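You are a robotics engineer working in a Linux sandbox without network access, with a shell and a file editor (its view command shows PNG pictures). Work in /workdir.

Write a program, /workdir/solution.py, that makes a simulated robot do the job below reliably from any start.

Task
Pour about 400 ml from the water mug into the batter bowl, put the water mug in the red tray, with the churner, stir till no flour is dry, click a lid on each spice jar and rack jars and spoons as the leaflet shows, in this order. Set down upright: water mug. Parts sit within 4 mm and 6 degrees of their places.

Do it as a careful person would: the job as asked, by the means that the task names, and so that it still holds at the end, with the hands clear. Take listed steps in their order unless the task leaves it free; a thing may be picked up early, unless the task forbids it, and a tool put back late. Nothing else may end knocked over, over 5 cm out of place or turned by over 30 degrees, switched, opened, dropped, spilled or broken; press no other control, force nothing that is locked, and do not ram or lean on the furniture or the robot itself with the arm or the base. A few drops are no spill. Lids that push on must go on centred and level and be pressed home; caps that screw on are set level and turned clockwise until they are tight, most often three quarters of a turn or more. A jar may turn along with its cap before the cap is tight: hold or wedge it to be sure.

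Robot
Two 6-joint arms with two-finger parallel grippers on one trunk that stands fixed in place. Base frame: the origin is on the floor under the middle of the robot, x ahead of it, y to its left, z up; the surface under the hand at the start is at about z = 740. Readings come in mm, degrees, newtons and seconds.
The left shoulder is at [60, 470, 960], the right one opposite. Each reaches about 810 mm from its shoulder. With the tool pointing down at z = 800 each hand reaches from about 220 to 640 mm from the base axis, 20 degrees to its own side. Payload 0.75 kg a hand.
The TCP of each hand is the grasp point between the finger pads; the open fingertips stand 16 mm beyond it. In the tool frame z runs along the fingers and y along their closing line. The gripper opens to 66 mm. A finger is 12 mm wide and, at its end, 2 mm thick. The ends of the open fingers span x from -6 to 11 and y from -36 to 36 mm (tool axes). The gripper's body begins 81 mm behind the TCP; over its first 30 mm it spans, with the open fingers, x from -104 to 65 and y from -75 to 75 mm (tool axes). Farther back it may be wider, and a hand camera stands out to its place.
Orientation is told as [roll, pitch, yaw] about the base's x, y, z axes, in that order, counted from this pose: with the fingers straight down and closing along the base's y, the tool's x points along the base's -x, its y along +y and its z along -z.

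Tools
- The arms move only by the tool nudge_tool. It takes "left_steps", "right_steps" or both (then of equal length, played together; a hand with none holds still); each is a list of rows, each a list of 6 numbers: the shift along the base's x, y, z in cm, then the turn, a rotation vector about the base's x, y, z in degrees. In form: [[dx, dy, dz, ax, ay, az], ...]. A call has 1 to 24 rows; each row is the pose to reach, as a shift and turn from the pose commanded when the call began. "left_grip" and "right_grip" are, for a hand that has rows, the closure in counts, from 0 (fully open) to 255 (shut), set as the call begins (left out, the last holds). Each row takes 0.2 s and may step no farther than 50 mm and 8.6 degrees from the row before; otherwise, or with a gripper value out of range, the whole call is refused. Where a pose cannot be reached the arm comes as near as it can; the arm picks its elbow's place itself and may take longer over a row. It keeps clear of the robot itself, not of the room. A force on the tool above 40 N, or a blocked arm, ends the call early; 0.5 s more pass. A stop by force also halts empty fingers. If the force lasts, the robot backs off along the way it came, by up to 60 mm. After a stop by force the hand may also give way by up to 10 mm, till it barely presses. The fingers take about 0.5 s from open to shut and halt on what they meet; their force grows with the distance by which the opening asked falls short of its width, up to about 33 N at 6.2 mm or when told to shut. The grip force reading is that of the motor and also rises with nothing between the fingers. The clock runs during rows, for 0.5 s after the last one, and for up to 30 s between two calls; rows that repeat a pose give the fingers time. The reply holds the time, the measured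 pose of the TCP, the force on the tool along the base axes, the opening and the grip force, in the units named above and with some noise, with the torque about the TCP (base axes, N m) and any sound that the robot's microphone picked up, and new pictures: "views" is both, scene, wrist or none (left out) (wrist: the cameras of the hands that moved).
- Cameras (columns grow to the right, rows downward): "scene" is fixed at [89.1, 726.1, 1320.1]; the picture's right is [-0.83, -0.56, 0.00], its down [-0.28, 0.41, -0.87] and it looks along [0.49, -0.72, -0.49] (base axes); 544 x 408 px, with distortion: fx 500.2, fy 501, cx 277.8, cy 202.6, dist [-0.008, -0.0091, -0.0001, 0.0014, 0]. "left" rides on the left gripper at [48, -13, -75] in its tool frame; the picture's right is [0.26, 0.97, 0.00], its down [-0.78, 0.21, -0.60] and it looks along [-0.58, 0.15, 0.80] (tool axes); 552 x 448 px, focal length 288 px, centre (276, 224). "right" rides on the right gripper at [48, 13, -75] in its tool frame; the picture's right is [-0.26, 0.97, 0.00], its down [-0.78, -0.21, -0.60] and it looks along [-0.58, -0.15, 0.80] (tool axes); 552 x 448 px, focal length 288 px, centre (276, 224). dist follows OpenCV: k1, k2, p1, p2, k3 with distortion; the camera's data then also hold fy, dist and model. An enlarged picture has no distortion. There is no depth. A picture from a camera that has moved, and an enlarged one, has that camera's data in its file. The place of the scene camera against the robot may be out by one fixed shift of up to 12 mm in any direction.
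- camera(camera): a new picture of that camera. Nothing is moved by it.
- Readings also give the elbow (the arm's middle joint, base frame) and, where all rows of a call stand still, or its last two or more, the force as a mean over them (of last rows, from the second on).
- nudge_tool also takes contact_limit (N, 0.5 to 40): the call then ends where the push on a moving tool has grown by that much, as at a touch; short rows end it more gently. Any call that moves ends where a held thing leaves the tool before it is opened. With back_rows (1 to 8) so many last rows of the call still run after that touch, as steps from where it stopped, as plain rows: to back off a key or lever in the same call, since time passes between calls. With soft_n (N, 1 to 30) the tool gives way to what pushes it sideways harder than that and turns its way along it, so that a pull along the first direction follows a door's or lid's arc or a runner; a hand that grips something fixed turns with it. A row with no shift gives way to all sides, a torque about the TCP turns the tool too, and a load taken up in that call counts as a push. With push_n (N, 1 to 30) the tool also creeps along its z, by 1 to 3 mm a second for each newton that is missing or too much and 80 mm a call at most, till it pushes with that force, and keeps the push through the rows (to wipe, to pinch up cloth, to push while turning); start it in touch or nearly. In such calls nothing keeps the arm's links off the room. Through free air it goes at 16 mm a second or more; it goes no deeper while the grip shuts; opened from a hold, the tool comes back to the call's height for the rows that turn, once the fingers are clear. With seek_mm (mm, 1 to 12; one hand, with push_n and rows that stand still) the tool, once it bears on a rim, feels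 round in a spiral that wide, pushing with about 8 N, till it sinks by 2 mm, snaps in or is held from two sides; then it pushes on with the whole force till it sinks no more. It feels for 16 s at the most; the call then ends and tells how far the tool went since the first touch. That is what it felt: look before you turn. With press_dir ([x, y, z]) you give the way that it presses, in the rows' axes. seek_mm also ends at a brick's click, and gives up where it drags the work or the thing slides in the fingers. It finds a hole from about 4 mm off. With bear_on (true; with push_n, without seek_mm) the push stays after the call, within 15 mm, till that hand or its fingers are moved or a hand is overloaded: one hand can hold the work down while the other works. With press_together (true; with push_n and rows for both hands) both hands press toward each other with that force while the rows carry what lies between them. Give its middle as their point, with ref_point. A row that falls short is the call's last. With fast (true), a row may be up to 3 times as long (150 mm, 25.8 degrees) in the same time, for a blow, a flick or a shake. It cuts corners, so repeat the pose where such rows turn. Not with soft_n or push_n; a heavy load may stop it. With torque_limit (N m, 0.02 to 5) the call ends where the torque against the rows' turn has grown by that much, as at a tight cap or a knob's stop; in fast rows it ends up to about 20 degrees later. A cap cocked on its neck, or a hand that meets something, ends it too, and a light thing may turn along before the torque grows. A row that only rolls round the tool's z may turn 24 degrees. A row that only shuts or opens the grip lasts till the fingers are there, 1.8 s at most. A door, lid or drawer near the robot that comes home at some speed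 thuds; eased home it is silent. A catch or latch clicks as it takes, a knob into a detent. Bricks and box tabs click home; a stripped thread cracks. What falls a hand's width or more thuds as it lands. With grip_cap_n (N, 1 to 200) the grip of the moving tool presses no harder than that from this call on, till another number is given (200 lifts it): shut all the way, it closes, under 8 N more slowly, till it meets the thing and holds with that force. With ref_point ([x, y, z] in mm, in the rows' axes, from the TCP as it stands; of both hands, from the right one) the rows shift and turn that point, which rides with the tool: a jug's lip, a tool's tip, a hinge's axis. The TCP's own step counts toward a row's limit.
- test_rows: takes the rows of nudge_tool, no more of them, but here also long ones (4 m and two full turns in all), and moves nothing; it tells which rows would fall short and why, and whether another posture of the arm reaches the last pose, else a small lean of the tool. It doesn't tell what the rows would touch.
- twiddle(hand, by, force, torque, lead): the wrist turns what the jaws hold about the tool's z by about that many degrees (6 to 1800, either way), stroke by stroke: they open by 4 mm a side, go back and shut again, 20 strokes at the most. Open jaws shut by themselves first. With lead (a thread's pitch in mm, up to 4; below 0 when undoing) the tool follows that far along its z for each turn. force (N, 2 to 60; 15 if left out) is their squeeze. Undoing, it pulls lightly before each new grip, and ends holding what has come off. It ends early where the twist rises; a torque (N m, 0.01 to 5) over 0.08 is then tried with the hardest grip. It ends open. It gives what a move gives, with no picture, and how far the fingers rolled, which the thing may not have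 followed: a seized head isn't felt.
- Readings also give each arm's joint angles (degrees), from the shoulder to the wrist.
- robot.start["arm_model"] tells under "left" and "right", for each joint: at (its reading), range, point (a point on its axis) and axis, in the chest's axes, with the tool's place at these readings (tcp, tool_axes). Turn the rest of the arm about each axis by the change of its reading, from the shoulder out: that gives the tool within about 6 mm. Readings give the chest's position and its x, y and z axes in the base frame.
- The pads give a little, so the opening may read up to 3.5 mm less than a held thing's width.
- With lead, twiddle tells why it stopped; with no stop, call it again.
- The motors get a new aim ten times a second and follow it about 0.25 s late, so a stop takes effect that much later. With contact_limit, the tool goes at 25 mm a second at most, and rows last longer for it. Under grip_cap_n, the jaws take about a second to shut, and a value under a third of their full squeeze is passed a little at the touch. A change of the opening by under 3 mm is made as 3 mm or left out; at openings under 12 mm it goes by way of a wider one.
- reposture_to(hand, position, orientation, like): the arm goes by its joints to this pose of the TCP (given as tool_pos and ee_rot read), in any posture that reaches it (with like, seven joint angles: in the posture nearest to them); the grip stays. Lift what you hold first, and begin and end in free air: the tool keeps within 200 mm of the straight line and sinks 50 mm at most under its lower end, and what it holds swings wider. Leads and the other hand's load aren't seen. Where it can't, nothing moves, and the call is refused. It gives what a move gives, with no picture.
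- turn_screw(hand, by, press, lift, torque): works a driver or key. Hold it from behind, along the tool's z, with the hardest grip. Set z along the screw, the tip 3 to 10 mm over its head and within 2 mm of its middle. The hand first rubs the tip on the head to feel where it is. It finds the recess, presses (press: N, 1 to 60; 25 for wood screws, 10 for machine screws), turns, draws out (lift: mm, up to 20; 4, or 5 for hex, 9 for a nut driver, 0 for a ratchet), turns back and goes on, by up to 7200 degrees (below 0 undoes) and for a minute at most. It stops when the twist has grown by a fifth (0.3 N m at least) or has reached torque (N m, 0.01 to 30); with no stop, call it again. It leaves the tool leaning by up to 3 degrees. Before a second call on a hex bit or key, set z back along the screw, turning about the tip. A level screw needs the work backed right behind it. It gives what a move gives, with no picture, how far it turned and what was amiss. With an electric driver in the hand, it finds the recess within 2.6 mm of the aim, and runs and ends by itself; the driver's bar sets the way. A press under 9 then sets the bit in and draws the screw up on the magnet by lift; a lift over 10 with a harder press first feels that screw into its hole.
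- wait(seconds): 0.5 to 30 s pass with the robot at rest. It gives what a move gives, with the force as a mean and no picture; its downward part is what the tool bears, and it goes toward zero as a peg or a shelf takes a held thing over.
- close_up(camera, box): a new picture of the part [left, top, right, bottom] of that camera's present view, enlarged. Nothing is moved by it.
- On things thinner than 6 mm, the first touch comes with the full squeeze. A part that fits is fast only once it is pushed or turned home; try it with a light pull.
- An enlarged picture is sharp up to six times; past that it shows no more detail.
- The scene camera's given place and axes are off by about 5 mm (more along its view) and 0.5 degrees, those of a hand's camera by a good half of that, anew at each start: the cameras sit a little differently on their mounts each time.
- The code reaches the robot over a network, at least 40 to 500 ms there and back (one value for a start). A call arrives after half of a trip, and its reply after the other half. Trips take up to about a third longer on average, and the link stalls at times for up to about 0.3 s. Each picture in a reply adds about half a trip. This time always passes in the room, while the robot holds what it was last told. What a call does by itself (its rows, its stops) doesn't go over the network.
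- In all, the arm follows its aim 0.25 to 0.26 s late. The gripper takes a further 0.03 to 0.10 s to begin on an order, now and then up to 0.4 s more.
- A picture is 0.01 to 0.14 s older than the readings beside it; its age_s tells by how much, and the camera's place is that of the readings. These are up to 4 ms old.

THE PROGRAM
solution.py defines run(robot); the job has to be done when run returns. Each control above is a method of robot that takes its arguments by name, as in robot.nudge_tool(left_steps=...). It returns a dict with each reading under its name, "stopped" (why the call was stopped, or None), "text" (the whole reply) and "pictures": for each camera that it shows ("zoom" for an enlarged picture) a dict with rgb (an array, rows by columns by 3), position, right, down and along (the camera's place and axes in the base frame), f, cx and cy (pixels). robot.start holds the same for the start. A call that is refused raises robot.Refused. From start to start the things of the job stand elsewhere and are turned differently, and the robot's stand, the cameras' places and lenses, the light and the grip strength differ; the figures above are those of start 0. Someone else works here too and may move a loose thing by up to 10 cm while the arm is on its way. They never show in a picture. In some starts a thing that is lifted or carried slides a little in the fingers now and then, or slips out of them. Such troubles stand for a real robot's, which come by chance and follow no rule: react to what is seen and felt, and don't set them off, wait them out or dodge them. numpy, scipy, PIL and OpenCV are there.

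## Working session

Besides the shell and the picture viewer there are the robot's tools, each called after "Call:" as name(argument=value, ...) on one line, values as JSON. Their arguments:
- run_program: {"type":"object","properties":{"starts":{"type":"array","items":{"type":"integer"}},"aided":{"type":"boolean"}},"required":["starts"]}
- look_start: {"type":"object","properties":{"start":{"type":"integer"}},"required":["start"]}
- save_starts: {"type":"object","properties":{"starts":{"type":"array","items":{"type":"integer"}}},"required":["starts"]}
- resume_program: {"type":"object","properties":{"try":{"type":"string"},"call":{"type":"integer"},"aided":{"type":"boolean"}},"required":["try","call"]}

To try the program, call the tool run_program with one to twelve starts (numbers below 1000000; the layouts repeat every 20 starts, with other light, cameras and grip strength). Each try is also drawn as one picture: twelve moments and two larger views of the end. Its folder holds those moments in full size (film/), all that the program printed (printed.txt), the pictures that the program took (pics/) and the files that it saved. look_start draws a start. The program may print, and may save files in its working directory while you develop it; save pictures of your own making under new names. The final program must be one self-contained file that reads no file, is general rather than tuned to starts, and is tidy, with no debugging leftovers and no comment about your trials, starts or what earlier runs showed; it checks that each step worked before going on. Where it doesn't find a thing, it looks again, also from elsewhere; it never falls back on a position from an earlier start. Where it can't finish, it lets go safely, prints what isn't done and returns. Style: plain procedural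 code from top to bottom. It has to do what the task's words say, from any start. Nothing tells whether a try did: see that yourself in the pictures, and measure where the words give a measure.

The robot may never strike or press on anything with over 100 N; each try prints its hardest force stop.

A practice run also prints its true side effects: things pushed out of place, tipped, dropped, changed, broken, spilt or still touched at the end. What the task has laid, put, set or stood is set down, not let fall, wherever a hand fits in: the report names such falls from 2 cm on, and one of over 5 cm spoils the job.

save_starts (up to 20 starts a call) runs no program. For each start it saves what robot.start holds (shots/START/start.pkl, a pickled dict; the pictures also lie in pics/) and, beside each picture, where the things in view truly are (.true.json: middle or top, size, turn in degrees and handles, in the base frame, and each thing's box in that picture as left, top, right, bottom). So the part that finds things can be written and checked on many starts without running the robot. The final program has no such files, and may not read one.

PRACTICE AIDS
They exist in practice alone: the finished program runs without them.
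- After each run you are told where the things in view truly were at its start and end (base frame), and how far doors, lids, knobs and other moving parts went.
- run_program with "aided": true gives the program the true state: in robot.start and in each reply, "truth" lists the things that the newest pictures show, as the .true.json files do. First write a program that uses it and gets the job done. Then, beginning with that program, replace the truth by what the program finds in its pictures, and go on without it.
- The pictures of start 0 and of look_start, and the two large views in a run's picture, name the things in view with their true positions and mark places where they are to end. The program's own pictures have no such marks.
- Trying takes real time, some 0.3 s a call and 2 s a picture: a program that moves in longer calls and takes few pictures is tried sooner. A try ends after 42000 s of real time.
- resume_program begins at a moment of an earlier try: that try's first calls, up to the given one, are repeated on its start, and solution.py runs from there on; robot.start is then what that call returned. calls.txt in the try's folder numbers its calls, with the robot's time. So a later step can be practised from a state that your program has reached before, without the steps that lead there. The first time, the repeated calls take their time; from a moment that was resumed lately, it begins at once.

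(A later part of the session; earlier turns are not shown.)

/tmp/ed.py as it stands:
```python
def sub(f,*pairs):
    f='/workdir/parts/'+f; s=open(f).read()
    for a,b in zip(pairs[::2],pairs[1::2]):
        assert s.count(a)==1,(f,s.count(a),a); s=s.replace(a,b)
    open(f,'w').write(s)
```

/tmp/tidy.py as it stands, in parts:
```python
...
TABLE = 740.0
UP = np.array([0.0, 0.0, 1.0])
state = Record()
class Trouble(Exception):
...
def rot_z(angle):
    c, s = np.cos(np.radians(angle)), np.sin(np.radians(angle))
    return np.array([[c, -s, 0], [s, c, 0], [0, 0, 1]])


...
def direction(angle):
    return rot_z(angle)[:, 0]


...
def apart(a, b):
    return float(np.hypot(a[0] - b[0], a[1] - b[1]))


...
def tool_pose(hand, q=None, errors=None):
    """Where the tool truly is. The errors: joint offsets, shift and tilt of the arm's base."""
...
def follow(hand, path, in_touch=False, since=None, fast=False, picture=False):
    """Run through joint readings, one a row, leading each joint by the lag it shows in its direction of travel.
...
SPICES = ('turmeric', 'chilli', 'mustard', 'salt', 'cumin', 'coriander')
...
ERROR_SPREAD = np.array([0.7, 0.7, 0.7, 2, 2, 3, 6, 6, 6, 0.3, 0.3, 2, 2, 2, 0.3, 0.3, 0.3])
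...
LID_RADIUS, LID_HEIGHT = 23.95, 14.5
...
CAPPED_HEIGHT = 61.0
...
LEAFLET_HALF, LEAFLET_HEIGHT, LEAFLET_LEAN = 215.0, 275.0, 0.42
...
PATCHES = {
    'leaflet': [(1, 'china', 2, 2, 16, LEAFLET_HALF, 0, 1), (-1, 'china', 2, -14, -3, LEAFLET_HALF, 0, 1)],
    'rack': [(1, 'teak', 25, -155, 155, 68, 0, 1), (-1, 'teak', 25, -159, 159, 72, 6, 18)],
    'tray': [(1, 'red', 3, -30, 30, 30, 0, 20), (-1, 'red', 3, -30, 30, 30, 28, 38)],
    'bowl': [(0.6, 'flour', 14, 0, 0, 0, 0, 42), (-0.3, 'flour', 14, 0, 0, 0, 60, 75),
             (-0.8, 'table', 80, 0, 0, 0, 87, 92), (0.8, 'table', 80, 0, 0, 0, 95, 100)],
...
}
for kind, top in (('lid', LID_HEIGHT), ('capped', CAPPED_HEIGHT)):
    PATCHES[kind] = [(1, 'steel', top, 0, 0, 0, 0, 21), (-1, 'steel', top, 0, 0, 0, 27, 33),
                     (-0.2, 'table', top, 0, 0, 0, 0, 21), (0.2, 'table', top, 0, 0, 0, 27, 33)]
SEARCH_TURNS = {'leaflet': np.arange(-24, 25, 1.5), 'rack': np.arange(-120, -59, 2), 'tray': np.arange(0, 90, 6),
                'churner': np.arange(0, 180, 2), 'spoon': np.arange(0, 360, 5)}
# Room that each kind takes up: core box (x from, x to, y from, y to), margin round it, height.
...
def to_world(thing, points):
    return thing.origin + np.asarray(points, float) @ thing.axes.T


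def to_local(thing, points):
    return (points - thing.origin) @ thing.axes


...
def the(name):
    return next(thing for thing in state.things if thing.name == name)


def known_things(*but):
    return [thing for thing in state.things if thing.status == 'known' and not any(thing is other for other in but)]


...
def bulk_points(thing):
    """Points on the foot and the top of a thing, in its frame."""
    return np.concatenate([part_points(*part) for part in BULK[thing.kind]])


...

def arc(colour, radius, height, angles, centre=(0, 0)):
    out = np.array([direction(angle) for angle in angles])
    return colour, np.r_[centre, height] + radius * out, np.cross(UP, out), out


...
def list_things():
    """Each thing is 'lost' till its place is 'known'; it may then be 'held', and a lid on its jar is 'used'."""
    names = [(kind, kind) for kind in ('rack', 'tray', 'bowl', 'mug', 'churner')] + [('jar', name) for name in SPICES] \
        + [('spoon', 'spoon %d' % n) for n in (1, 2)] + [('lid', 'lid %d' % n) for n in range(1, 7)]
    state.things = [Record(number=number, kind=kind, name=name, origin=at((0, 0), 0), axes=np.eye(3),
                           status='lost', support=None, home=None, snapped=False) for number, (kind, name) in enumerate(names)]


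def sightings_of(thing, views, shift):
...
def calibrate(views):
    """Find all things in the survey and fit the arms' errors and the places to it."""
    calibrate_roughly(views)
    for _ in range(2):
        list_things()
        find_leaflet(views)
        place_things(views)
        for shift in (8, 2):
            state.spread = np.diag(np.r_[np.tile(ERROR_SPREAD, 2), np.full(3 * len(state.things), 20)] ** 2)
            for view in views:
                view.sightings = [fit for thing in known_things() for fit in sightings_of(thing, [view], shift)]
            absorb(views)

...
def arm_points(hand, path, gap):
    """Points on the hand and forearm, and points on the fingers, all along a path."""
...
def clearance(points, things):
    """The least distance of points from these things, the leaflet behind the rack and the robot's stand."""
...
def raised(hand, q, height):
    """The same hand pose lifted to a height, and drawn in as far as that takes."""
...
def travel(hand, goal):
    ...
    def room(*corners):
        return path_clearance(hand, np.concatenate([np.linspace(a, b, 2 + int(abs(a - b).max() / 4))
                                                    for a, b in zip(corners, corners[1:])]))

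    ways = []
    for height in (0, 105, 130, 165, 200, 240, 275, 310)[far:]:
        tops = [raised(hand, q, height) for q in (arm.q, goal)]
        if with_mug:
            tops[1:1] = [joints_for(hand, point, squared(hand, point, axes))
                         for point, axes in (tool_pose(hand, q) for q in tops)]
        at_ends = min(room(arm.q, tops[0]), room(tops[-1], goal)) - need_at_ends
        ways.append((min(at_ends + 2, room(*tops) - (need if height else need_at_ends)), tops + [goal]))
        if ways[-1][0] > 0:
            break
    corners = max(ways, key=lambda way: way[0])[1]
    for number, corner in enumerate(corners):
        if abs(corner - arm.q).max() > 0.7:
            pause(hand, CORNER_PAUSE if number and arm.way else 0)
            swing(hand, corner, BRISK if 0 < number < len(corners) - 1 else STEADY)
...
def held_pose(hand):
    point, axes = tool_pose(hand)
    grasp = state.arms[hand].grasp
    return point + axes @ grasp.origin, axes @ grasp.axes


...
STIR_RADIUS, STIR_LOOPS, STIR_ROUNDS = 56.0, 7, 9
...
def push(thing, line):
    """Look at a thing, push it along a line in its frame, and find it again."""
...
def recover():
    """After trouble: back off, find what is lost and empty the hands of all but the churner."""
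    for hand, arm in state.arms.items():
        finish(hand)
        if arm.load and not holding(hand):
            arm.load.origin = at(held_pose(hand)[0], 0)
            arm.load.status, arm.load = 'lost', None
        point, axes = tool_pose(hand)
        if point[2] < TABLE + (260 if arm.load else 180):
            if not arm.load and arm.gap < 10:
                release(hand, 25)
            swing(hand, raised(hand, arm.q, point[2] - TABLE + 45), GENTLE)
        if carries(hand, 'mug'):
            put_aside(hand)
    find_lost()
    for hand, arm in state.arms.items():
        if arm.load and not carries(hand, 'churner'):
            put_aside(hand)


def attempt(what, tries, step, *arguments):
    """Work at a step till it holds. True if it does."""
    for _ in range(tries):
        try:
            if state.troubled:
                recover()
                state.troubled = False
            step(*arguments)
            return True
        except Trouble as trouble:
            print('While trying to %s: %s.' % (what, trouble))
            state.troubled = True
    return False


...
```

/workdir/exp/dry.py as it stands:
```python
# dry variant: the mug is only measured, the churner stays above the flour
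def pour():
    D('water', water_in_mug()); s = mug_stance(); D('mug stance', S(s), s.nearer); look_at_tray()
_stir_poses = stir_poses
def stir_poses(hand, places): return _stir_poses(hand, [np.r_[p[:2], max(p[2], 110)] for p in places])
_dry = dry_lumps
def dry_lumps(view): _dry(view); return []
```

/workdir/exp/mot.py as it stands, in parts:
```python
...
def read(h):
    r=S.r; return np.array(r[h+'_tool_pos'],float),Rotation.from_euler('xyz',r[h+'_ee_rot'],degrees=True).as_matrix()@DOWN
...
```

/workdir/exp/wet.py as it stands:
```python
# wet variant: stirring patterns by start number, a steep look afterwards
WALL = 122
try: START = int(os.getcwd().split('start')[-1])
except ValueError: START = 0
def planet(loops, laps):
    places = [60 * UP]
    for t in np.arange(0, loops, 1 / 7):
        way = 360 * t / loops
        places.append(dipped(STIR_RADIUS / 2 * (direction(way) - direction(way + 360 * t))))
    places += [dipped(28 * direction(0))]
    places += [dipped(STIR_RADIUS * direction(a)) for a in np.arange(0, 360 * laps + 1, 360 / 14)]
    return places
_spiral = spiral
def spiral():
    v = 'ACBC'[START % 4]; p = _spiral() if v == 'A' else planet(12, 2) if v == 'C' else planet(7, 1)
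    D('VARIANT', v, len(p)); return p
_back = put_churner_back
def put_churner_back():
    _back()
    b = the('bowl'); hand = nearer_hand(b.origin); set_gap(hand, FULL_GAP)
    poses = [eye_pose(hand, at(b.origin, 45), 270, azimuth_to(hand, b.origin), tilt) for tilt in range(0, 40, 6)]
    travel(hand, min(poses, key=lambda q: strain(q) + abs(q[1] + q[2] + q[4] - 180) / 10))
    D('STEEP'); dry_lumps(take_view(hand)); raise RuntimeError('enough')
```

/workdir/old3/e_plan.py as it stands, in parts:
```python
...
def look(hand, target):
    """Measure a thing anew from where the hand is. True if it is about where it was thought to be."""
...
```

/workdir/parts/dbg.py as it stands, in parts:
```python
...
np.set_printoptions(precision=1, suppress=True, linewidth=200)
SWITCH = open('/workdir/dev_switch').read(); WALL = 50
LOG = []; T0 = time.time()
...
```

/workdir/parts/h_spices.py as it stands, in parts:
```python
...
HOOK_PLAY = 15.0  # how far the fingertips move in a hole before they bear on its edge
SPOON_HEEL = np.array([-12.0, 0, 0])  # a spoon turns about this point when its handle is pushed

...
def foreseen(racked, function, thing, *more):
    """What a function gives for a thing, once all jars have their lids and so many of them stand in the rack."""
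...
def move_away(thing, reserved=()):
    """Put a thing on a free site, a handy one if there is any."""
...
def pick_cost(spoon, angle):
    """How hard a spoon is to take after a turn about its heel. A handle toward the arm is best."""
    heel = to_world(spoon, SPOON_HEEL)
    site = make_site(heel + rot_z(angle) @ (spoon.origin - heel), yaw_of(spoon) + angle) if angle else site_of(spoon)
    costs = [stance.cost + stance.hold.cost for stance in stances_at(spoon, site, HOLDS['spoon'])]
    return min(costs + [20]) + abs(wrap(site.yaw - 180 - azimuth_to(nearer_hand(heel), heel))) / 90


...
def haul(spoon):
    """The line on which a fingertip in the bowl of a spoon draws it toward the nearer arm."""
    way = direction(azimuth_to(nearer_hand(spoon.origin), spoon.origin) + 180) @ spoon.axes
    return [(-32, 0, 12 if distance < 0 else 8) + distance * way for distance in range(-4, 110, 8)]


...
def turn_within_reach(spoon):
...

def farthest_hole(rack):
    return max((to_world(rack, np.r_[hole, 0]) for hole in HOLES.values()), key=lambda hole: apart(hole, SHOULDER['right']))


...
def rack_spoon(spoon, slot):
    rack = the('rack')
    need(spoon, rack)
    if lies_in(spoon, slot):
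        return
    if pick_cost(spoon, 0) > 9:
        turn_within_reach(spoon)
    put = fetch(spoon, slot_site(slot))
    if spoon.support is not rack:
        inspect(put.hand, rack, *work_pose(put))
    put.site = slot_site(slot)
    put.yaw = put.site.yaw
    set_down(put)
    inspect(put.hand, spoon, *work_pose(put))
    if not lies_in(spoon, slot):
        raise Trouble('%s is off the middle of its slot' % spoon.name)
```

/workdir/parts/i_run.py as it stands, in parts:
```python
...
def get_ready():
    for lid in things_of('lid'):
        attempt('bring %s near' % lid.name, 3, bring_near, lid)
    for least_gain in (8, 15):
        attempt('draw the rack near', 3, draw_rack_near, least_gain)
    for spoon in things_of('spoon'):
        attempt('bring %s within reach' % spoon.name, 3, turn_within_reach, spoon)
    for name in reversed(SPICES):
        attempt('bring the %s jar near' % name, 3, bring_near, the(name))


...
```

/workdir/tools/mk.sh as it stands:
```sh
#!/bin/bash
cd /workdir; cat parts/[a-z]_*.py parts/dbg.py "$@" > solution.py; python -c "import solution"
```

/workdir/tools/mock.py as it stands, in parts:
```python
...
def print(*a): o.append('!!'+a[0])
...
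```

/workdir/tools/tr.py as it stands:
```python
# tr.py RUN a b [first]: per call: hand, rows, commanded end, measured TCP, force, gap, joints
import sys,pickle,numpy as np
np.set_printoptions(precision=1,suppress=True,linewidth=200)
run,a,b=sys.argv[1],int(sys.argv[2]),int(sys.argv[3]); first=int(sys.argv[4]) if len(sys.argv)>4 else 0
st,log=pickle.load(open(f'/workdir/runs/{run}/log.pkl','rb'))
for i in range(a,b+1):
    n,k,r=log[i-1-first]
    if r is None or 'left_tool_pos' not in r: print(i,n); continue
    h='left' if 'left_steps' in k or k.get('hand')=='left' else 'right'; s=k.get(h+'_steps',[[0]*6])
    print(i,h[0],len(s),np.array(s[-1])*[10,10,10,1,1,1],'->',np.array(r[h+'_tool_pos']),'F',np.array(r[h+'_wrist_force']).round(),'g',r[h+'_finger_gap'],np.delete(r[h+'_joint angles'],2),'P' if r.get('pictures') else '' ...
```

View /workdir/view/m1.png

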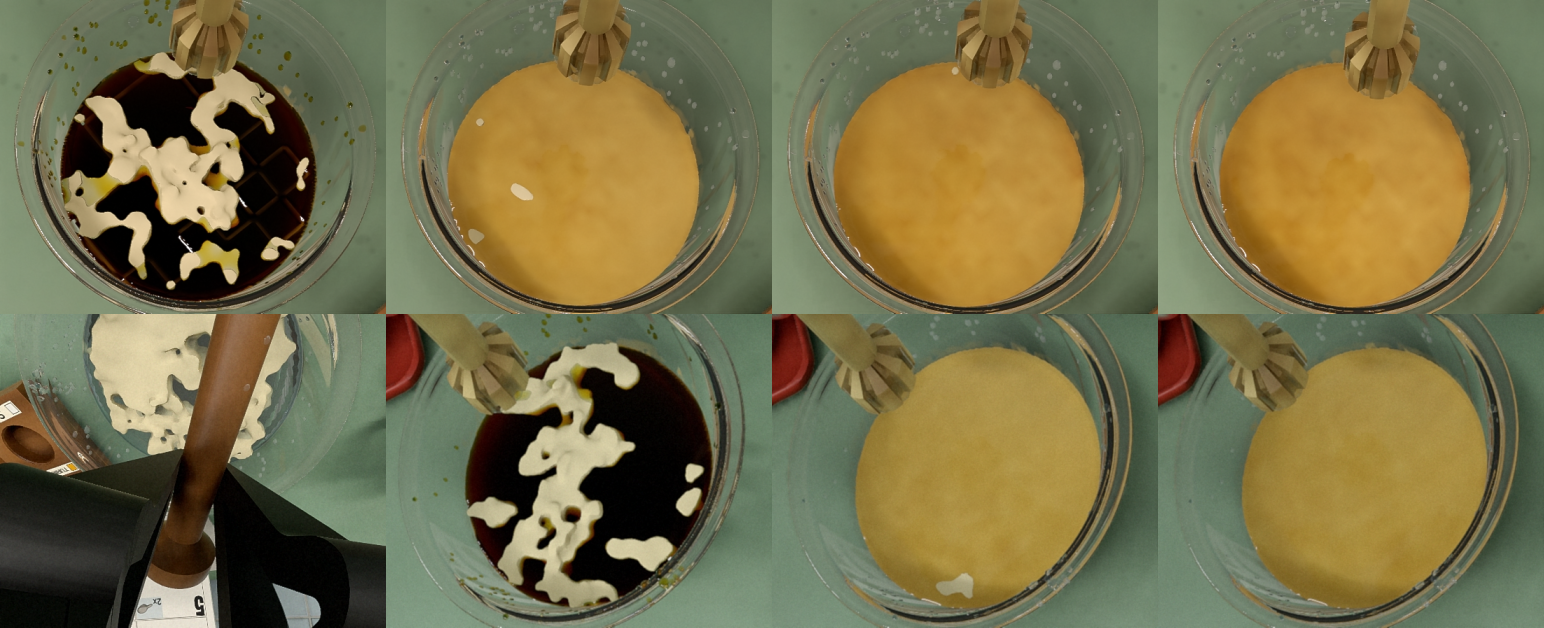

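```bash
cd /workdir; python tools/tr.py 031_start178 153 167 | cut -c1-230; python tools/tr.py 031_start178 214 222 | cut -c1-230; grep -c REFUSED runs/031_*/dbg.txt
```

```text
153 r 5 [-22.5  30.  -33.5   9.7   2.2   5.3] -> [ 288.8 -182.   822. ] F [-2. -2.  3.] g 55.5 [ 45.2  13.1 148.4 -23.2 -31.    7.5] P 
154 r 4 [ 15.4  26.  -23.3   0.4  -0.2   0. ] -> [ 302.8 -155.4  798.2] F [-2. -3.  3.] g 55.5 [ 47.1  21.6 142.3 -19.1 -33.5   5.1]  
155 r 2 [ 1.7 -0.8  0.3 -0.  -0.2  0. ] -> [ 303.  -155.6  798.2] F [-3. -0.  2.] g 55.5 [ 46.9  21.6 142.2 -19.7 -33.5   5.1]  
156 r 1 [ 0.  0.  0. -0.  0. -0.] -> [ 303.  -155.4  798.3] F [-2. -0.  0.] g 46.5 [ 46.7  21.6 142.1 -20.6 -33.5   5.3]  
157 r 6 [  9.8  -1.5 106.5  -1.8  -0.8  -1. ] -> [ 314.6 -157.3  903. ] F [-3. -4.  1.] g 46.5 [ 45.9  -0.3 138.9 -57.9 -11.7  44.3]  
158 reposture_to
159 r 9 [283.2  51.4 -33.6  -9.8   7.8 -26. ] -> [ 599.7 -101.5  868.2] F [1. 1. 2.] g 46.5 [35.1 44.9 64.8 -4.3 34.6  0.5] P 
160 r 5 [ 60.4  42.3 -30.4   8.1 -11.1   1.3] -> [657.3 -60.  831.9] F [-10.  -7.   1.] g 46.5 [34.8 59.9 48.9 -3.3 22.1 -1.2]  
161 r 2 [ 2.8 -0.3  5.5  0.1 -0.1 -0.1] -> [660.7 -60.3 837.2] F [-10.  -7.   1.] g 46.5 [34.6 60.2 47.2 -2.7 23.7 -1.9]  
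162 r 2 [ 0.8 -0.1 11.5  0.7 -1.1 -0.1] -> [660.9 -61.7 833.4] F [11.  8. -3.] g 46.5 [34.6 60.2 48.2 -3.7 22.3 -0.9]  
163 r 2 [-0.6  0.4  0.5  0.1  0.1  0.2] -> [660.5 -62.6 831.9] F [11.  9. -4.] g 46.5 [34.6 60.1 48.4 -4.1 22.2 -0.6]  
164 r 2 [-0.5  0.5  0.6  0.1  0.   0.2] -> [658.6 -60.3 832.1] F [12.  9. -4.] g 46.5 [34.6 60.1 48.5 -1.8 22.2 -2.7]  
165 r 2 [ 0.5 -0.7  0.  -0.  -0.  -0.3] -> [658.4 -62.  829.5] F [13.  9. -5.] g 46.5 [34.6 60.1 48.9 -2.6 22.  -1.9]  
166 r 4 [ -5.7  -0.9 -32.3  -1.3   2.3   0.2] -> [657.4 -62.9 825. ] F [-0. -1.  3.] g 46.5 [34.6 60.3 49.4 -2.9 21.6 -1.5]  
167 r 2 [ 2.   0.2 30.8  0.6 -2.   0.2] -> [654.4 -64.6 828.5] F [12.  8. -5.] g 46.5 [34.6 59.1 50.8 -2.6 21.7 -2.4]  
214 r 2 [-2.8 -4.9 -2.7 -0.4  0.4 -0.2] -> [ 300.8 -157.8  798.8] F [-0.  3.  2.] g 56.3 [ 46.7  21.4 143.  -20.  -34.7   5. ]  
215 r 1 [ 0.  0.  0. -0.  0. -0.] -> [ 301.2 -158.3  798.7] F [-1. -2.  4.] g 46.4 [ 46.7  21.4 143.1 -19.9 -34.6   5.1]  
216 r 6 [ 17.5   2.5 108.7  -1.4  -1.5  -2. ] -> [ 315.9 -158.2  902.9] F [-2. -5.  1.] g 46.4 [ 46.6  -0.4 138.9 -53.4 -10.3  41.4]  
217 reposture_to
218 r 8 [283.2  49.9 -32.8 -10.    7.8 -25.1] -> [ 601.4 -111.6  867.5] F [-0. -0.  2.] g 46.4 [34.2 44.1 66.3 -4.2 34.  -0.2] P 
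219 r 5 [ 58.   49.3 -30.2   9.1 -11.1   0.6] -> [657.8 -62.8 832. ] F [-6. -5.  1.] g 46.4 [34.7 59.5 49.6 -4.  21.6  0.3]  
220 r 2 [ 1.9  1.2  2.9 -0.1 -0.7  0.2] -> [660.3 -61.4 834.2] F [-5. -5.  2.] g 46.4 [34.7 59.8 49.  -4.5 21.4  0.3]  
221 r 2 [-0.5  0.8 -0.   0.4  0.2 -0.1] -> [659.6 -60.2 834.6] F [-9. -7.  1.] g 46.4 [34.8 59.8 48.9 -4.6 21.3  0.8]  
222 r 4 [ -2.3  -3.3 -19.5  -1.    1.4  -0.2] -> [658.3 -61.7 819.6] F [-5. -4.  3.] g 46.4 [34.8 61.2 48.7 -4.8 21.3  1.1]  
runs/031_start148/dbg.txt:1
runs/031_start151/dbg.txt:0
runs/031_start156/dbg.txt:1
runs/031_start161/dbg.txt:0
runs/031_start165/dbg.txt:0
runs/031_start166/dbg.txt:0
runs/031_start169/dbg.txt:1
runs/031_start170/dbg.txt:0
runs/031_start174/dbg.txt:0
runs/031_start177/dbg.txt:0
runs/031_start178/dbg.txt:2
runs/031_start179/dbg.txt:1
```

```bash
cd /workdir; cat tools/mock.py; for d in runs/031_* runs/029_*; do n=$(awk '/===== stir/{f=1} f&&/PUSH/{c++} END{print c+0}' $d/dbg.txt); echo -n "${d#runs/}:$n "; done
```

```text
# ideal-arm mock with stubbed vision: catches errors, counts rows/calls/cpu per phase.  mock.py [-v] layouts...
exec(open('/workdir/tools/full.py').read())
import collections, cProfile, pstats
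V='-v' in sys.argv; PROF='-p' in sys.argv; args=[int(a) for a in sys.argv[1:] if a[0]!='-']
class Mock:
    class Refused(Exception): pass
    def __init__(s): s.pose={h:a.aim for h,a in state.arms.items()}; s.gap={h:66. for h in SIDE}; s.t=0; s.calls=0; s.rows=0; s.minroom=99; s.q={h:a.q for h,a in state.arms.items()}; s.snap=False
    def reply(s):
        r=dict(text='heard: snap' if s.snap else '',stopped=None,pictures=dict(left=None,right=None)); s.snap=False
        for h,a in state.arms.items():
            q=nominal_joints(h,*s.pose[h],s.q[h]); q=q+sag(h,q); s.q[h]=q; p,R=nominal_pose(h,q)
            r.update({h+'_joint angles':np.insert(q,2,0),h+'_tool_pos':p,h+'_ee_rot':Rotation.from_matrix(R@POINTING_DOWN).as_euler('xyz',degrees=True),h+'_finger_gap':s.gap[h],h+'_wrist_force':[0,0,0]})
        return r
    def nudge_tool(s,**k):
        h='left' if 'left_steps' in k else 'right'; rows=np.array(k[h+'_steps']); assert 0<len(rows)<=24; p,R=s.pose[h]; m=3 if k.get('fast') else 1; last=(p,R)
        for row in rows:
            now=(p+10*row[:3],turn(row[3:])@R); assert length(now[0]-last[0])<50*m and length(turn_vector(now[1]@last[1].T))<8.6*m; last=now
        s.pose[h]=last; s.t+=.2*len(rows)+.7; s.calls+=1; s.rows+=len(rows)
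        if h+'_grip' in k:
            g=66*(1-k[h+'_grip']/255); s.t+=.25
            s.gap[h]={'lid':47,'capped':47,'jar':41,'spoon':17,'churner':14,'mug':5}[s.want.kind] if g==0 and s.want else g
        if V: _print('   ',h[0],len(rows),'fast' if m>1 else '',k.get(h+'_grip',''),k.get('views',''),(last[0]-[0,0,740]).round())
        return s.reply()
    def reposture_to(s,hand,position,orientation,like): s.t+=1.5; o.append('X'); s.pose[hand]=(np.array(position),Rotation.from_euler('xyz',orientation,degrees=True).as_matrix()@POINTING_DOWN); s.q[hand]=np.delete(like,2); return s.reply()
    want=None
JOINT_PLAY=JOINT_PLAY*0.01
def make_view(hand,p): a=state.arms[hand]; return blank_view(hand,a.q,a.lens)
def measure(v,t): return True
def sight(*a): return None
def enlarge(v,*a): return v
def dry_lumps(v): return []
def water_line(v,m): return (10 if state.pours else 103),1
def survey(): pass
_grip=grip
def grip(t,s): state.robot.want=t; o.append('%s:%s'%(t.name[:3]+t.name[-1],S(s).replace(' ','').replace('tilt',''))); _grip(t,s); state.robot.want=None
def bear_down(h,p,a,f): state.robot.snap=True; step_to(h,p,a); state.robot.t+=.8
_push=push
def push(t,line):
    if t.kind=='rack':
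        hole=min(HOLES.values(),key=lambda h:apart(h,line[0])); way=unit((line[-1]-line[0])*[1,1,0]); pull=(apart(line[-1],line[0])-HOOK_PLAY)*way@t.axes.T; g=drawn(t,hole,pull); new=g.origin,g.axes
    elif len(line)!=12:
        way=unit((line[-1]-line[0])*[1,1,0])@t.axes.T; A=rot_z(heading(way)+180-15); new=to_world(t,(-32,0,0))+90*way+A@[32,0,0],A
    else:
        e=heading(line[1]-SPOON_HEEL)-heading(line[0]-SPOON_HEEL); angle=round(e*11-24*np.sign(e)); foot=to_world(t,SPOON_HEEL); new=foot+rot_z(angle)@(t.origin-foot),rot_z(angle)@t.axes
    state.moved=(t,new); o.append('PUSH'+t.name[0]+t.name[-1]); _push(t,line)
def find_lost():
    if state.moved: t,(t.origin,t.axes)=state.moved; t.status='known'; state.moved=None; finish('left'); finish('right')
def start_arms(r): state.lidded=None
def list_things(): pass
_print=print
def print(*a): o.append('!!'+a[0])
_attempt=attempt
def attempt(w,*a):
    R=state.robot; t,c,n,r=R.t,time.process_time(),R.calls,R.rows
    if V: _print('==',w)
    key=w.split()[0]+('spoon' if w.startswith('rack spoon') else 'churner' if 'churner' in w else '')
    slow=key in('close','rack','rackspoon','putchurner','take')
    if key=='stir': o.append('\n  ||')
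    if PROF and slow: P.enable()
    x=_attempt(w,*a)
    if PROF: P.disable()
    if slow: T[key]+=np.array([R.t-t,R.calls-n,R.rows-r,time.process_time()-c])
    return x
P=cProfile.Profile(); _run=run
for L in args or sorted(RUNS):
    surveyed(RUNS[L]); leaf=state.leaflet; o=[]; T=collections.defaultdict(lambda:np.zeros(4)); state.moved=None
    for a in state.arms.values(): a.way,a.order,a.asked,a.lag,a.borne=[],{},None,np.zeros((2,6)),False
    def survey(): state.leaflet=leaf
    state.robot=Mock(); _run(state.robot)
    s=' '.join(o); pre,post=s.split('||')
    _print(L,pre if '-a' in sys.argv else ' '.join(x if x[0] in'!P' or ':' not in x else x.split(':')[0]+x.split(':')[1][0] for x in pre.split()),'||',post if '-a' in sys.argv else ' '.join(x for x in post.split() if ':r' not in x),'n%d'%post.count(':'),{k:v.round().astype(int).tolist() for k,v in T.items()} if '-t' in sys.argv else '',sum(T.values()).round(),flush=True)
if PROF: pstats.Stats(P).sort_stats('cumulative').print_stats(22)
031_start148:0 031_start151:0 031_start156:0 031_start161:0 031_start165:0 031_start166:2 031_start169:0 031_start170:0 031_start174:0 031_start177:0 031_start178:0 031_start179:0 029_start102:0 029_start103:0 029_start105:0 029_start112:0 029_start115:0 029_start117:0 029_start119:0 029_start120:0 029_start124:0 029_start127:0 029_start128:0 029_start133:0 
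```

```bash
cd /workdir; mkdir -p old11; cp parts/*.py old11/; cat tools/ed.py; grep -n '\bline(' parts/[a-z]_*.py | cut -c1-150; grep -n "need\b" parts/e_plan.py; grep -n "push" parts/d_things.py; awk 'length>130{print FILENAME": "$0}' parts/[a-z]_*.py
```

```text
def sub(f,*pairs):
    f='/workdir/parts/'+f; s=open(f).read()
    for a,b in zip(pairs[::2],pairs[1::2]):
        assert s.count(a)==1,(f,s.count(a),a); s=s.replace(a,b)
    open(f,'w').write(s)
parts/d_things.py:162:def line(colour, start, end, out, count):
parts/d_things.py:175:    return [line(colour, start + radius * out, end + radius * out, out, count) for out in outs]
parts/d_things.py:205:        return [line('red', rot_z(a) @ (58, -40, 9), rot_z(a) @ (58, 40, 9), direction(a), 7) for a in range(0, 360, 90)]
parts/d_things.py:211:        return [line('china', a, b, unit(np.cross(UP, b - a)), 2) for a, b in zip(corners, corners[1:])]
parts/d_things.py:212:    pieces = [line('teak', (-159, 72, RACK_TOP), (47, 72, RACK_TOP), (0, 1, 0), 14)]
parts/d_things.py:214:        pieces.append(line('teak', (-158.5, -72, RACK_TOP), (-158.5, 72, RACK_TOP), (-1, 0, 0), 10))
parts/d_things.py:217:        pieces += [line('pale', a, b, (0, -1, 0), 5), line('pale', b, c, (1, 0, 0), 3),
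parts/d_things.py:218:                   line('pale', c, d, (0, 1, 0), 5), line('pale', d, a, (-1, 0, 0), 3)]
86:    need = 30 if with_mug else 22
87:    need_at_ends = min(need, path_clearance(hand, [arm.q, goal]) - 2)
101:        ways.append((min(at_ends + 2, room(*tops) - (need if height else need_at_ends)), tops + [goal]))
239:    """The glass doubles the edge of a spice, so less of it need match if the jar is just where it should be."""
343:            square, push = weighted @ rows, weighted @ np.concatenate(misfits)
346:            pull += push[6:] - share @ push[:6]
parts/b_arm.py:     return follow(hand, np.array([np.interp(marks, times, column) for column in corners.T]).T, fast=speeds.max() > 1, picture=picture)
parts/e_plan.py:         least = min(least, np.max([(LEAFLET_LEAN * z - x - 4) * 0.92, abs(y) - LEAFLET_HALF - 3, z - LEAFLET_HEIGHT], axis=0).min())
parts/e_plan.py:             thing.origin, thing.axes = to_world(support, to_local(before, thing.origin)), support.axes @ before.axes.T @ thing.axes
parts/g_batter.py:     points = np.concatenate(arm_points(hand, path, 5) + tuple(origin + bulk_points(the('mug')) @ axes.T for origin, axes in poses))
parts/g_batter.py:     places = [STIR_RADIUS / 2 * (direction(way) - direction(way + STIR_LOOPS * way)) for way in np.arange(0, 360, 360 / STIR_LOOPS / 7)]
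```

```bash
cd /workdir; sed -i "s/\bline('/straight('/g; s/\bline(colour/straight(colour/g" parts/d_things.py; python - <<'E'
exec(open('/workdir/tools/ed.py').read())
sub('d_things.py',
"""def arc(colour, radius, height, angles, centre=(0, 0)):
    out = np.array([direction(angle) for angle in angles])
    return colour, np.r_[centre, height] + radius * out, np.cross(UP, out), out
""","""def arc(colour, radius, height, angles):
    out = np.array([direction(angle) for angle in angles])
    return colour, height * UP + radius * out, np.cross(UP, out), out
""",
"square, push = weighted @ rows,","square, gradient = weighted @ rows,",
"pull += push[6:] - share @ push[:6]","pull += gradient[6:] - share @ gradient[:6]",
"""        return [straight('red', rot_z(a) @ (58, -40, 9), rot_z(a) @ (58, 40, 9), direction(a), 7) for a in range(0, 360, 90)]
""","""        return [straight('red', rot_z(a) @ (58, -40, 9), rot_z(a) @ (58, 40, 9), direction(a), 7) for a in (0, 90, 180, 270)]
""",
"""}
for kind, top in (('lid', LID_HEIGHT), ('capped', CAPPED_HEIGHT)):
    PATCHES[kind] = [(1, 'steel', top, 0, 0, 0, 0, 21), (-1, 'steel', top, 0, 0, 0, 27, 33),
                     (-0.2, 'table', top, 0, 0, 0, 0, 21), (0.2, 'table', top, 0, 0, 0, 27, 33)]
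""","""    **{kind: [(1, 'steel', top, 0, 0, 0, 0, 21), (-1, 'steel', top, 0, 0, 0, 27, 33),
              (-0.2, 'table', top, 0, 0, 0, 0, 21), (0.2, 'table', top, 0, 0, 0, 27, 33)]
       for kind, top in (('lid', LID_HEIGHT), ('capped', CAPPED_HEIGHT))},
}
""",
"""def list_things():
""",'''def loosen_all():
    """Trust neither the arms' errors nor the things' places more than before any look."""
    state.spread = np.diag(np.r_[np.tile(ERROR_SPREAD, 2), np.full(3 * len(state.things), 20)] ** 2)


def list_things():
''',
"""                           status='lost', support=None, home=None, snapped=False) for number, (kind, name) in enumerate(names)]
""","""                           status='lost', support=None, home=None, snapped=False) for number, (kind, name) in enumerate(names)]
    loosen_all()
""",
"""            state.spread = np.diag(np.r_[np.tile(ERROR_SPREAD, 2), np.full(3 * len(state.things), 20)] ** 2)
            for view""","""            loosen_all()
            for view""")
sub('e_plan.py',
"""    need = 30 if with_mug else 22
    need_at_ends = min(need, path_clearance""","""    margin = 30 if with_mug else 22
    end_margin = min(margin, path_clearance""",
"room(tops[-1], goal)) - need_at_ends","room(tops[-1], goal)) - end_margin",
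"(need if height else need_at_ends)","(margin if height else end_margin)",
"""        least = min(least, np.max([(LEAFLET_LEAN * z - x - 4) * 0.92, abs(y) - LEAFLET_HALF - 3, z - LEAFLET_HEIGHT], axis=0).min())
""","""        gaps = [(LEAFLET_LEAN * z - x - 4) * 0.92, abs(y) - LEAFLET_HALF - 3, z - LEAFLET_HEIGHT]
        least = min(least, np.max(gaps, axis=0).min())
""",
"""            thing.origin, thing.axes = to_world(support, to_local(before, thing.origin)), support.axes @ before.axes.T @ thing.axes
""","""            thing.origin = to_world(support, to_local(before, thing.origin))
            thing.axes = support.axes @ before.axes.T @ thing.axes
""")
sub('b_arm.py',
"""    return follow(hand, np.array([np.interp(marks, times, column) for column in corners.T]).T, fast=speeds.max() > 1, picture=picture)
""","""    path = np.array([np.interp(marks, times, column) for column in corners.T]).T
    return follow(hand, path, fast=speeds.max() > 1, picture=picture)
""")
sub('g_batter.py',
"""    points = np.concatenate(arm_points(hand, path, 5) + tuple(origin + bulk_points(the('mug')) @ axes.T for origin, axes in poses))
    if clearance(points, known""","""    points = [*arm_points(hand, path, 5)] + [origin + bulk_points(the('mug')) @ axes.T for origin, axes in poses]
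    if clearance(np.concatenate(points), known""",
"""    places = [STIR_RADIUS / 2 * (direction(way) - direction(way + STIR_LOOPS * way)) for way in np.arange(0, 360, 360 / STIR_LOOPS / 7)]
""","""    ways = np.linspace(0, 360, 7 * STIR_LOOPS, endpoint=False)
    places = [STIR_RADIUS / 2 * (direction(way) - direction(way + STIR_LOOPS * way)) for way in ways]
""")
sub('i_run.py',
"""        point, axes = tool_pose(hand)
        if point[2] < TABLE + (260 if arm.load else 180):""","""        height = tool_pose(hand)[0][2] - TABLE
        if height < (260 if arm.load else 180):""",
"raised(hand, arm.q, point[2] - TABLE + 45)","raised(hand, arm.q, height + 45)",
"except Trouble as trouble:","except (Trouble, ValueError) as trouble:")
E
cat parts/[a-z]_*.py > /tmp/tidy.py; cat old11/[a-z]_*.py > /tmp/old.py; python - <<'E'
import numpy as np
A={};B={}
exec(open('/tmp/tidy.py').read(),A); exec(open('/tmp/old.py').read(),B)
print(np.abs(np.array(A['loops']())-np.array(B['loops']())).max(), len(A['loops']()), A['PATCHES']==B['PATCHES'])
src=open('/workdir/exp/wet.py').read(); i=src.index('def planet'); j=src.index('_spiral =')
exec(src[i:j],A); print(np.abs(np.array(A['planet'](7,1))-np.array(A['loops']())).max())
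from types import SimpleNamespace as R
for kind in ('lid','bowl','capped','jar','mug','tray','churner','spoon','rack'):
    t=R(kind=kind,name='salt'); e=np.array([100.,50,200])
    print(kind, max(np.abs(a[k]-b[k]).max() for a,b in zip(A['outline'](t,e),B['outline'](t,e)) for k in (1,2,3)), end='; ')
E
(time python tools/mock.py 0 6) 2>&1 | cut -c1-300
```

```text
0.0 66 True
4.050093593832571e-13
lid 0.0; bowl 0.0; capped 0.0; jar 0.0; mug 0.0; tray 0.0; churner 0.0; spoon 0.0; rack 0.0; 0 muggl muggl lid4r lid5l lid6r saltr PUSHrk PUSHs1 saltr PUSHs2 || chur:l0sw-51c0.1r517 X X X X X X PUSHs2 !!All done. n15  [249. 131. 678.   4.]
6 muggl muggl saltr PUSHrk corrl chiir turcr || chur:l0sw-47c0.1r490 X X X X X X PUSHs2 PUSHs2 !!All done. n15  [255. 135. 692.   5.]

real	0m25.649s
user	0m25.214s
sys	0m0.083s
```

```bash
cd /workdir; (python tools/mock.py 1 2 3 4 5 7 8 9 10 > /tmp/m1.txt 2>&1 & python tools/mock.py 11 12 13 14 15 16 17 18 19 > /tmp/m2.txt 2>&1; wait); cat /tmp/m1.txt /tmp/m2.txt | sed 's/ X//g' | cut -c1-260
```

```text
1 muggl muggl cumnr turcr || chur:l15sw-44c0.2r532 !!All done. n15  [231. 123. 633.   2.]
2 muggl muggl lid3r lid5r lid6r PUSHrk corrl cumnr chiir || chur:l8sw-48c0.1r540 !!All done. n15  [243. 127. 664.   3.]
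3 muggl muggl lid4l turcr cumnr spo2r PUSHrk PUSHs1 corrl musdr chiir || chur:l0sw-57c0.2r415 !!All done. n15  [238. 127. 639.   3.]
4 muggl muggl PUSHrk PUSHs1 turcr || chur:l0sw-46c0.3r478 !!All done. n15  [243. 129. 641.   2.]
5 muggl muggl turcr PUSHs1 chiir || chur:l0sw-30c0.1r463 !!All done. n15  [234. 127. 619.   3.]
7 muggl muggl lid6r PUSHs1 || chur:l0sw-39c0.1r466 !!All done. n15  [232. 125. 632.   2.]
8 muggl muggl lid6r PUSHrk musdr chiil || chur:l0sw-44c0.1r455 !!All done. n15  [239. 127. 642.   3.]
9 muggl muggl chiir PUSHrk PUSHs2 turcr || chur:l0sw-51c0.2r435 !!All done. n15  [244. 129. 648.   3.]
10 muggl muggl lid6r || chur:l0sw-30c0.1r468 !!All done. n15  [236. 123. 660.   2.]
11 muggl muggl lid3r lid4l spo2r musdr PUSHrk PUSHs1 corrr chiil || chur:l0sw-61c0.2r395 !!All done. n15  [232. 125. 629.   3.]
12 muggl muggl lid2l spo1r PUSHrk PUSHs2 cumnr saltr || chur:l0sw-51c0.2r439 !!All done. n15  [245. 129. 650.   3.]
13 muggl muggl PUSHrk PUSHs1 chiir turcr || chur:l0sw-51c0.2r494 !!All done. n15  [243. 127. 662.   3.]
14 muggl muggl PUSHs2 corrr chiir || chur:l0sw-46c0.1r461 !!All done. n15  [241. 127. 652.   3.]
15 muggl muggl lid1l lid5r PUSHrk corrr saltr turcr || chur:l0sw-65c0.2r424 !!All done. n15  [241. 127. 655.   3.]
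16 muggl muggl lid6r PUSHs1 turcr || chur:l0sw-28c0.1r493 !!All done. n15  [231. 123. 633.   2.]
17 muggl muggl lid4l cumnr PUSHs1 corrr chiir || chur:l8sw-49c0.1r510 !!All done. n15  [241. 127. 655.   3.]
18 muggl muggl PUSHrk PUSHs2 || chur:l8sw-46c0.1r502 !!All done. n15  [230. 125. 622.   3.]
19 muggl muggl lid6r saltr PUSHrk corrl || chur:l0sw-53c0.2r463 !!All done. n15  [251. 131. 660.   3.]
```

```bash
cd /workdir; python - <<'E'
exec(open('/workdir/tools/ed.py').read())
sub('h_spices.py',
"""def farthest_hole(rack):""",'''def bring_within_reach(spoon):
    """Make a spoon easy to take. If another one keeps it from being pushed, that is moved away."""
    turn_within_reach(spoon)
    for other in known_things(spoon):
        if other.kind == 'spoon' and apart(other.origin, spoon.origin) < 200 \\
                and foreseen(len(SPICES), pick_cost, spoon, 0) > HARD_PICK:
            move_away(other, to_world(spoon, haul(spoon)))
            turn_within_reach(spoon)


def farthest_hole(rack):''',
"    if pick_cost(spoon, 0) > 9:","    if pick_cost(spoon, 0) > HARD_PICK:",
"SPOON_HEEL = np.array(","HARD_PICK = 9.0  # a spoon whose pick costs more is pushed first\nSPOON_HEEL = np.array(")
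sub('i_run.py',"3, turn_within_reach, spoon)","3, bring_within_reach, spoon)")
E
(python tools/mock.py -a 0 3 11 > /tmp/m1.txt 2>&1 & python tools/mock.py -a 6 12 9 > /tmp/m2.txt 2>&1; wait); cat /tmp/m1.txt /tmp/m2.txt | sed 's/ X//g' | cut -c1-900
```

```text
0 mugg:l36sw-1c0.2r533 mugg:l36sw8c0.1r533 lid4:r20sw8c0.5r650 lid5:l0sw0c0.0r390 lid6:r20sw0c0.0r629 salt:r0sw0c0.0r577 PUSHrk PUSHs1 salt:r0sw0c0.0r495 PUSHs2 spo1:r10sw-7c0.0r617 PUSHs2 
   ||  chur:l0sw-51c0.1r517 lid4:r0sw0c0.0r477 lid6:r0sw0c0.0r439 lid2:r0sw0c0.0r480 lid1:r0sw15c0.0r439 lid3:r0sw0c0.0r313 lid5:r0sw0c0.0r527 turc:r49sw0c0.0r558 chii:r42sw0c0.0r384 musd:r35sw-64c1.8r517 salt:r28sw-8c0.6r472 cumn:r20sw0c0.0r430 corr:r20sw0c0.0r370 spo1:r20sw0c2.0r388 spo2:r10sw12c0.0r626 !!All done. n15  [241. 127. 654.   2.]
3 mugg:l26sw1c0.0r460 mugg:l36sw1c0.7r460 lid4:l10sw16c0.0r555 turc:r10sw0c0.0r585 cumn:r0sw0c0.0r544 spo2:r0sw59c0.3r559 PUSHrk PUSHs1 corr:l0sw0c0.0r390 musd:r10sw0c0.0r598 chii:r49sw0c1.2r728 
   ||  chur:l0sw-57c0.2r415 lid4:r0sw0c0.0r500 lid6:r0sw-75c0.5r552 lid5:r0sw0c0.0r347 lid2:r0sw0c0.0r426 lid3:r0sw0c0.0r438 lid1:r0sw0c0.0r292 turc:r49sw24c1.5r417 chii:r42sw0c0.0r442 musd:r28sw0c0.0r495 salt:r28sw0c0.0r573 cumn:r20sw0c0.0r448 corr:r20sw0c0.0r505 spo2:r20sw0c0.0r521 spo1:r20sw-12c0.0r639 !!All done. n15  [238. 127. 639.   3.]
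11 mugg:l20sw-2c0.0r456 mugg:l14sw-2c0.0r456 lid3:r10sw24c0.1r599 lid4:l10sw0c0.0r324 spo2:r0sw79c0.4r540 musd:r20sw0c0.0r622 PUSHrk PUSHs1 corr:r20sw0c0.0r629 chii:l0sw0c0.0r548 
   ||  chur:l0sw-61c0.2r395 lid3:r0sw0c0.0r505 lid4:r0sw-15c0.0r439 lid1:r0sw0c0.0r505 lid6:r0sw0c0.0r415 lid2:r0sw0c0.0r456 lid5:r0sw0c0.0r317 turc:r49sw0c0.6r568 chii:r35sw0c0.0r577 musd:r28sw0c0.0r526 salt:r28sw0c0.0r491 cumn:r20sw0c0.0r451 corr:r20sw0c0.0r414 spo2:r20sw0c0.0r528 spo1:r20sw14c0.1r638 !!All done. n15  [232. 125. 629.   2.]
6 mugg:l31sw14c0.4r405 mugg:l20sw14c0.0r404 salt:r0sw0c0.0r558 PUSHrk spo1:r10sw79c0.6r582 musd:r0sw0c0.0r499 PUSHs2 PUSHs2 corr:l10sw0c0.3r613 chii:r20sw0c0.5r650 turc:r0sw0c0.0r293 
   ||  chur:l0sw-47c0.1r490 lid5:r0sw0c0.0r532 lid4:r10sw0c0.0r584 lid3:r0sw0c0.0r423 lid1:r0sw0c0.0r330 lid2:r0sw0c0.0r414 lid6:r0sw0c0.0r505 turc:r49sw0c0.0r470 chii:r42sw0c0.0r371 musd:r42sw0c0.0r460 salt:r28sw8c0.6r460 cumn:r20sw0c0.0r434 corr:r20sw0c0.0r528 spo1:r20sw0c0.0r497 spo2:r10sw12c0.0r594 !!All done. n15  [243. 129. 643.   3.]
12 mugg:l20sw-8c0.0r430 mugg:l14sw-8c0.0r430 lid2:l0sw0c0.0r360 spo1:r0sw-92c0.7r526 PUSHrk PUSHs2 cumn:r10sw8c0.0r611 salt:r20sw0c0.0r633 
   ||  chur:l0sw-51c0.2r439 lid3:r0sw0c0.0r481 lid5:r0sw0c0.0r430 lid4:r0sw0c0.0r421 lid1:r0sw15c0.0r413 lid6:r0sw-45c0.2r252 lid2:r0sw0c0.0r550 turc:r49sw-16c0.5r316 chii:r42sw0c0.1r483 musd:r28sw8c0.2r476 salt:r42sw0c0.0r401 cumn:r20sw0c0.0r551 corr:r10sw8c0.0r583 spo1:r20sw0c0.0r497 spo2:r10sw17c0.0r608 !!All done. n15  [245. 129. 650.   3.]
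9 mugg:l26sw2c0.0r480 mugg:l31sw2c0.1r480 chii:r20sw8c0.0r635 PUSHrk PUSHs2 turc:r0sw0c0.0r294 
   ||  chur:l0sw-51c0.2r435 lid4:r0sw0c0.0r571 lid5:r0sw0c0.0r498 lid3:r0sw-15c0.2r576 lid6:r0sw0c0.0r399 lid2:r0sw0c0.0r439 lid1:r0sw0c0.0r342 turc:r49sw16c2.1r336 chii:r42sw0c0.0r428 musd:r42sw0c0.0r316 salt:r28sw0c0.0r515 cumn:r20sw0c0.0r443 corr:r10sw8c0.0r537 spo1:r20sw100c1.1r538 spo2:r30sw-10c0.2r684 !!All done. n15  [244. 129. 648.   3.]
```

```bash
cd /workdir
sed -i 's/WALL = 50/WALL = 27/' parts/dbg.py; tools/mk.sh exp/dry.py
```

```text
(no output)
```

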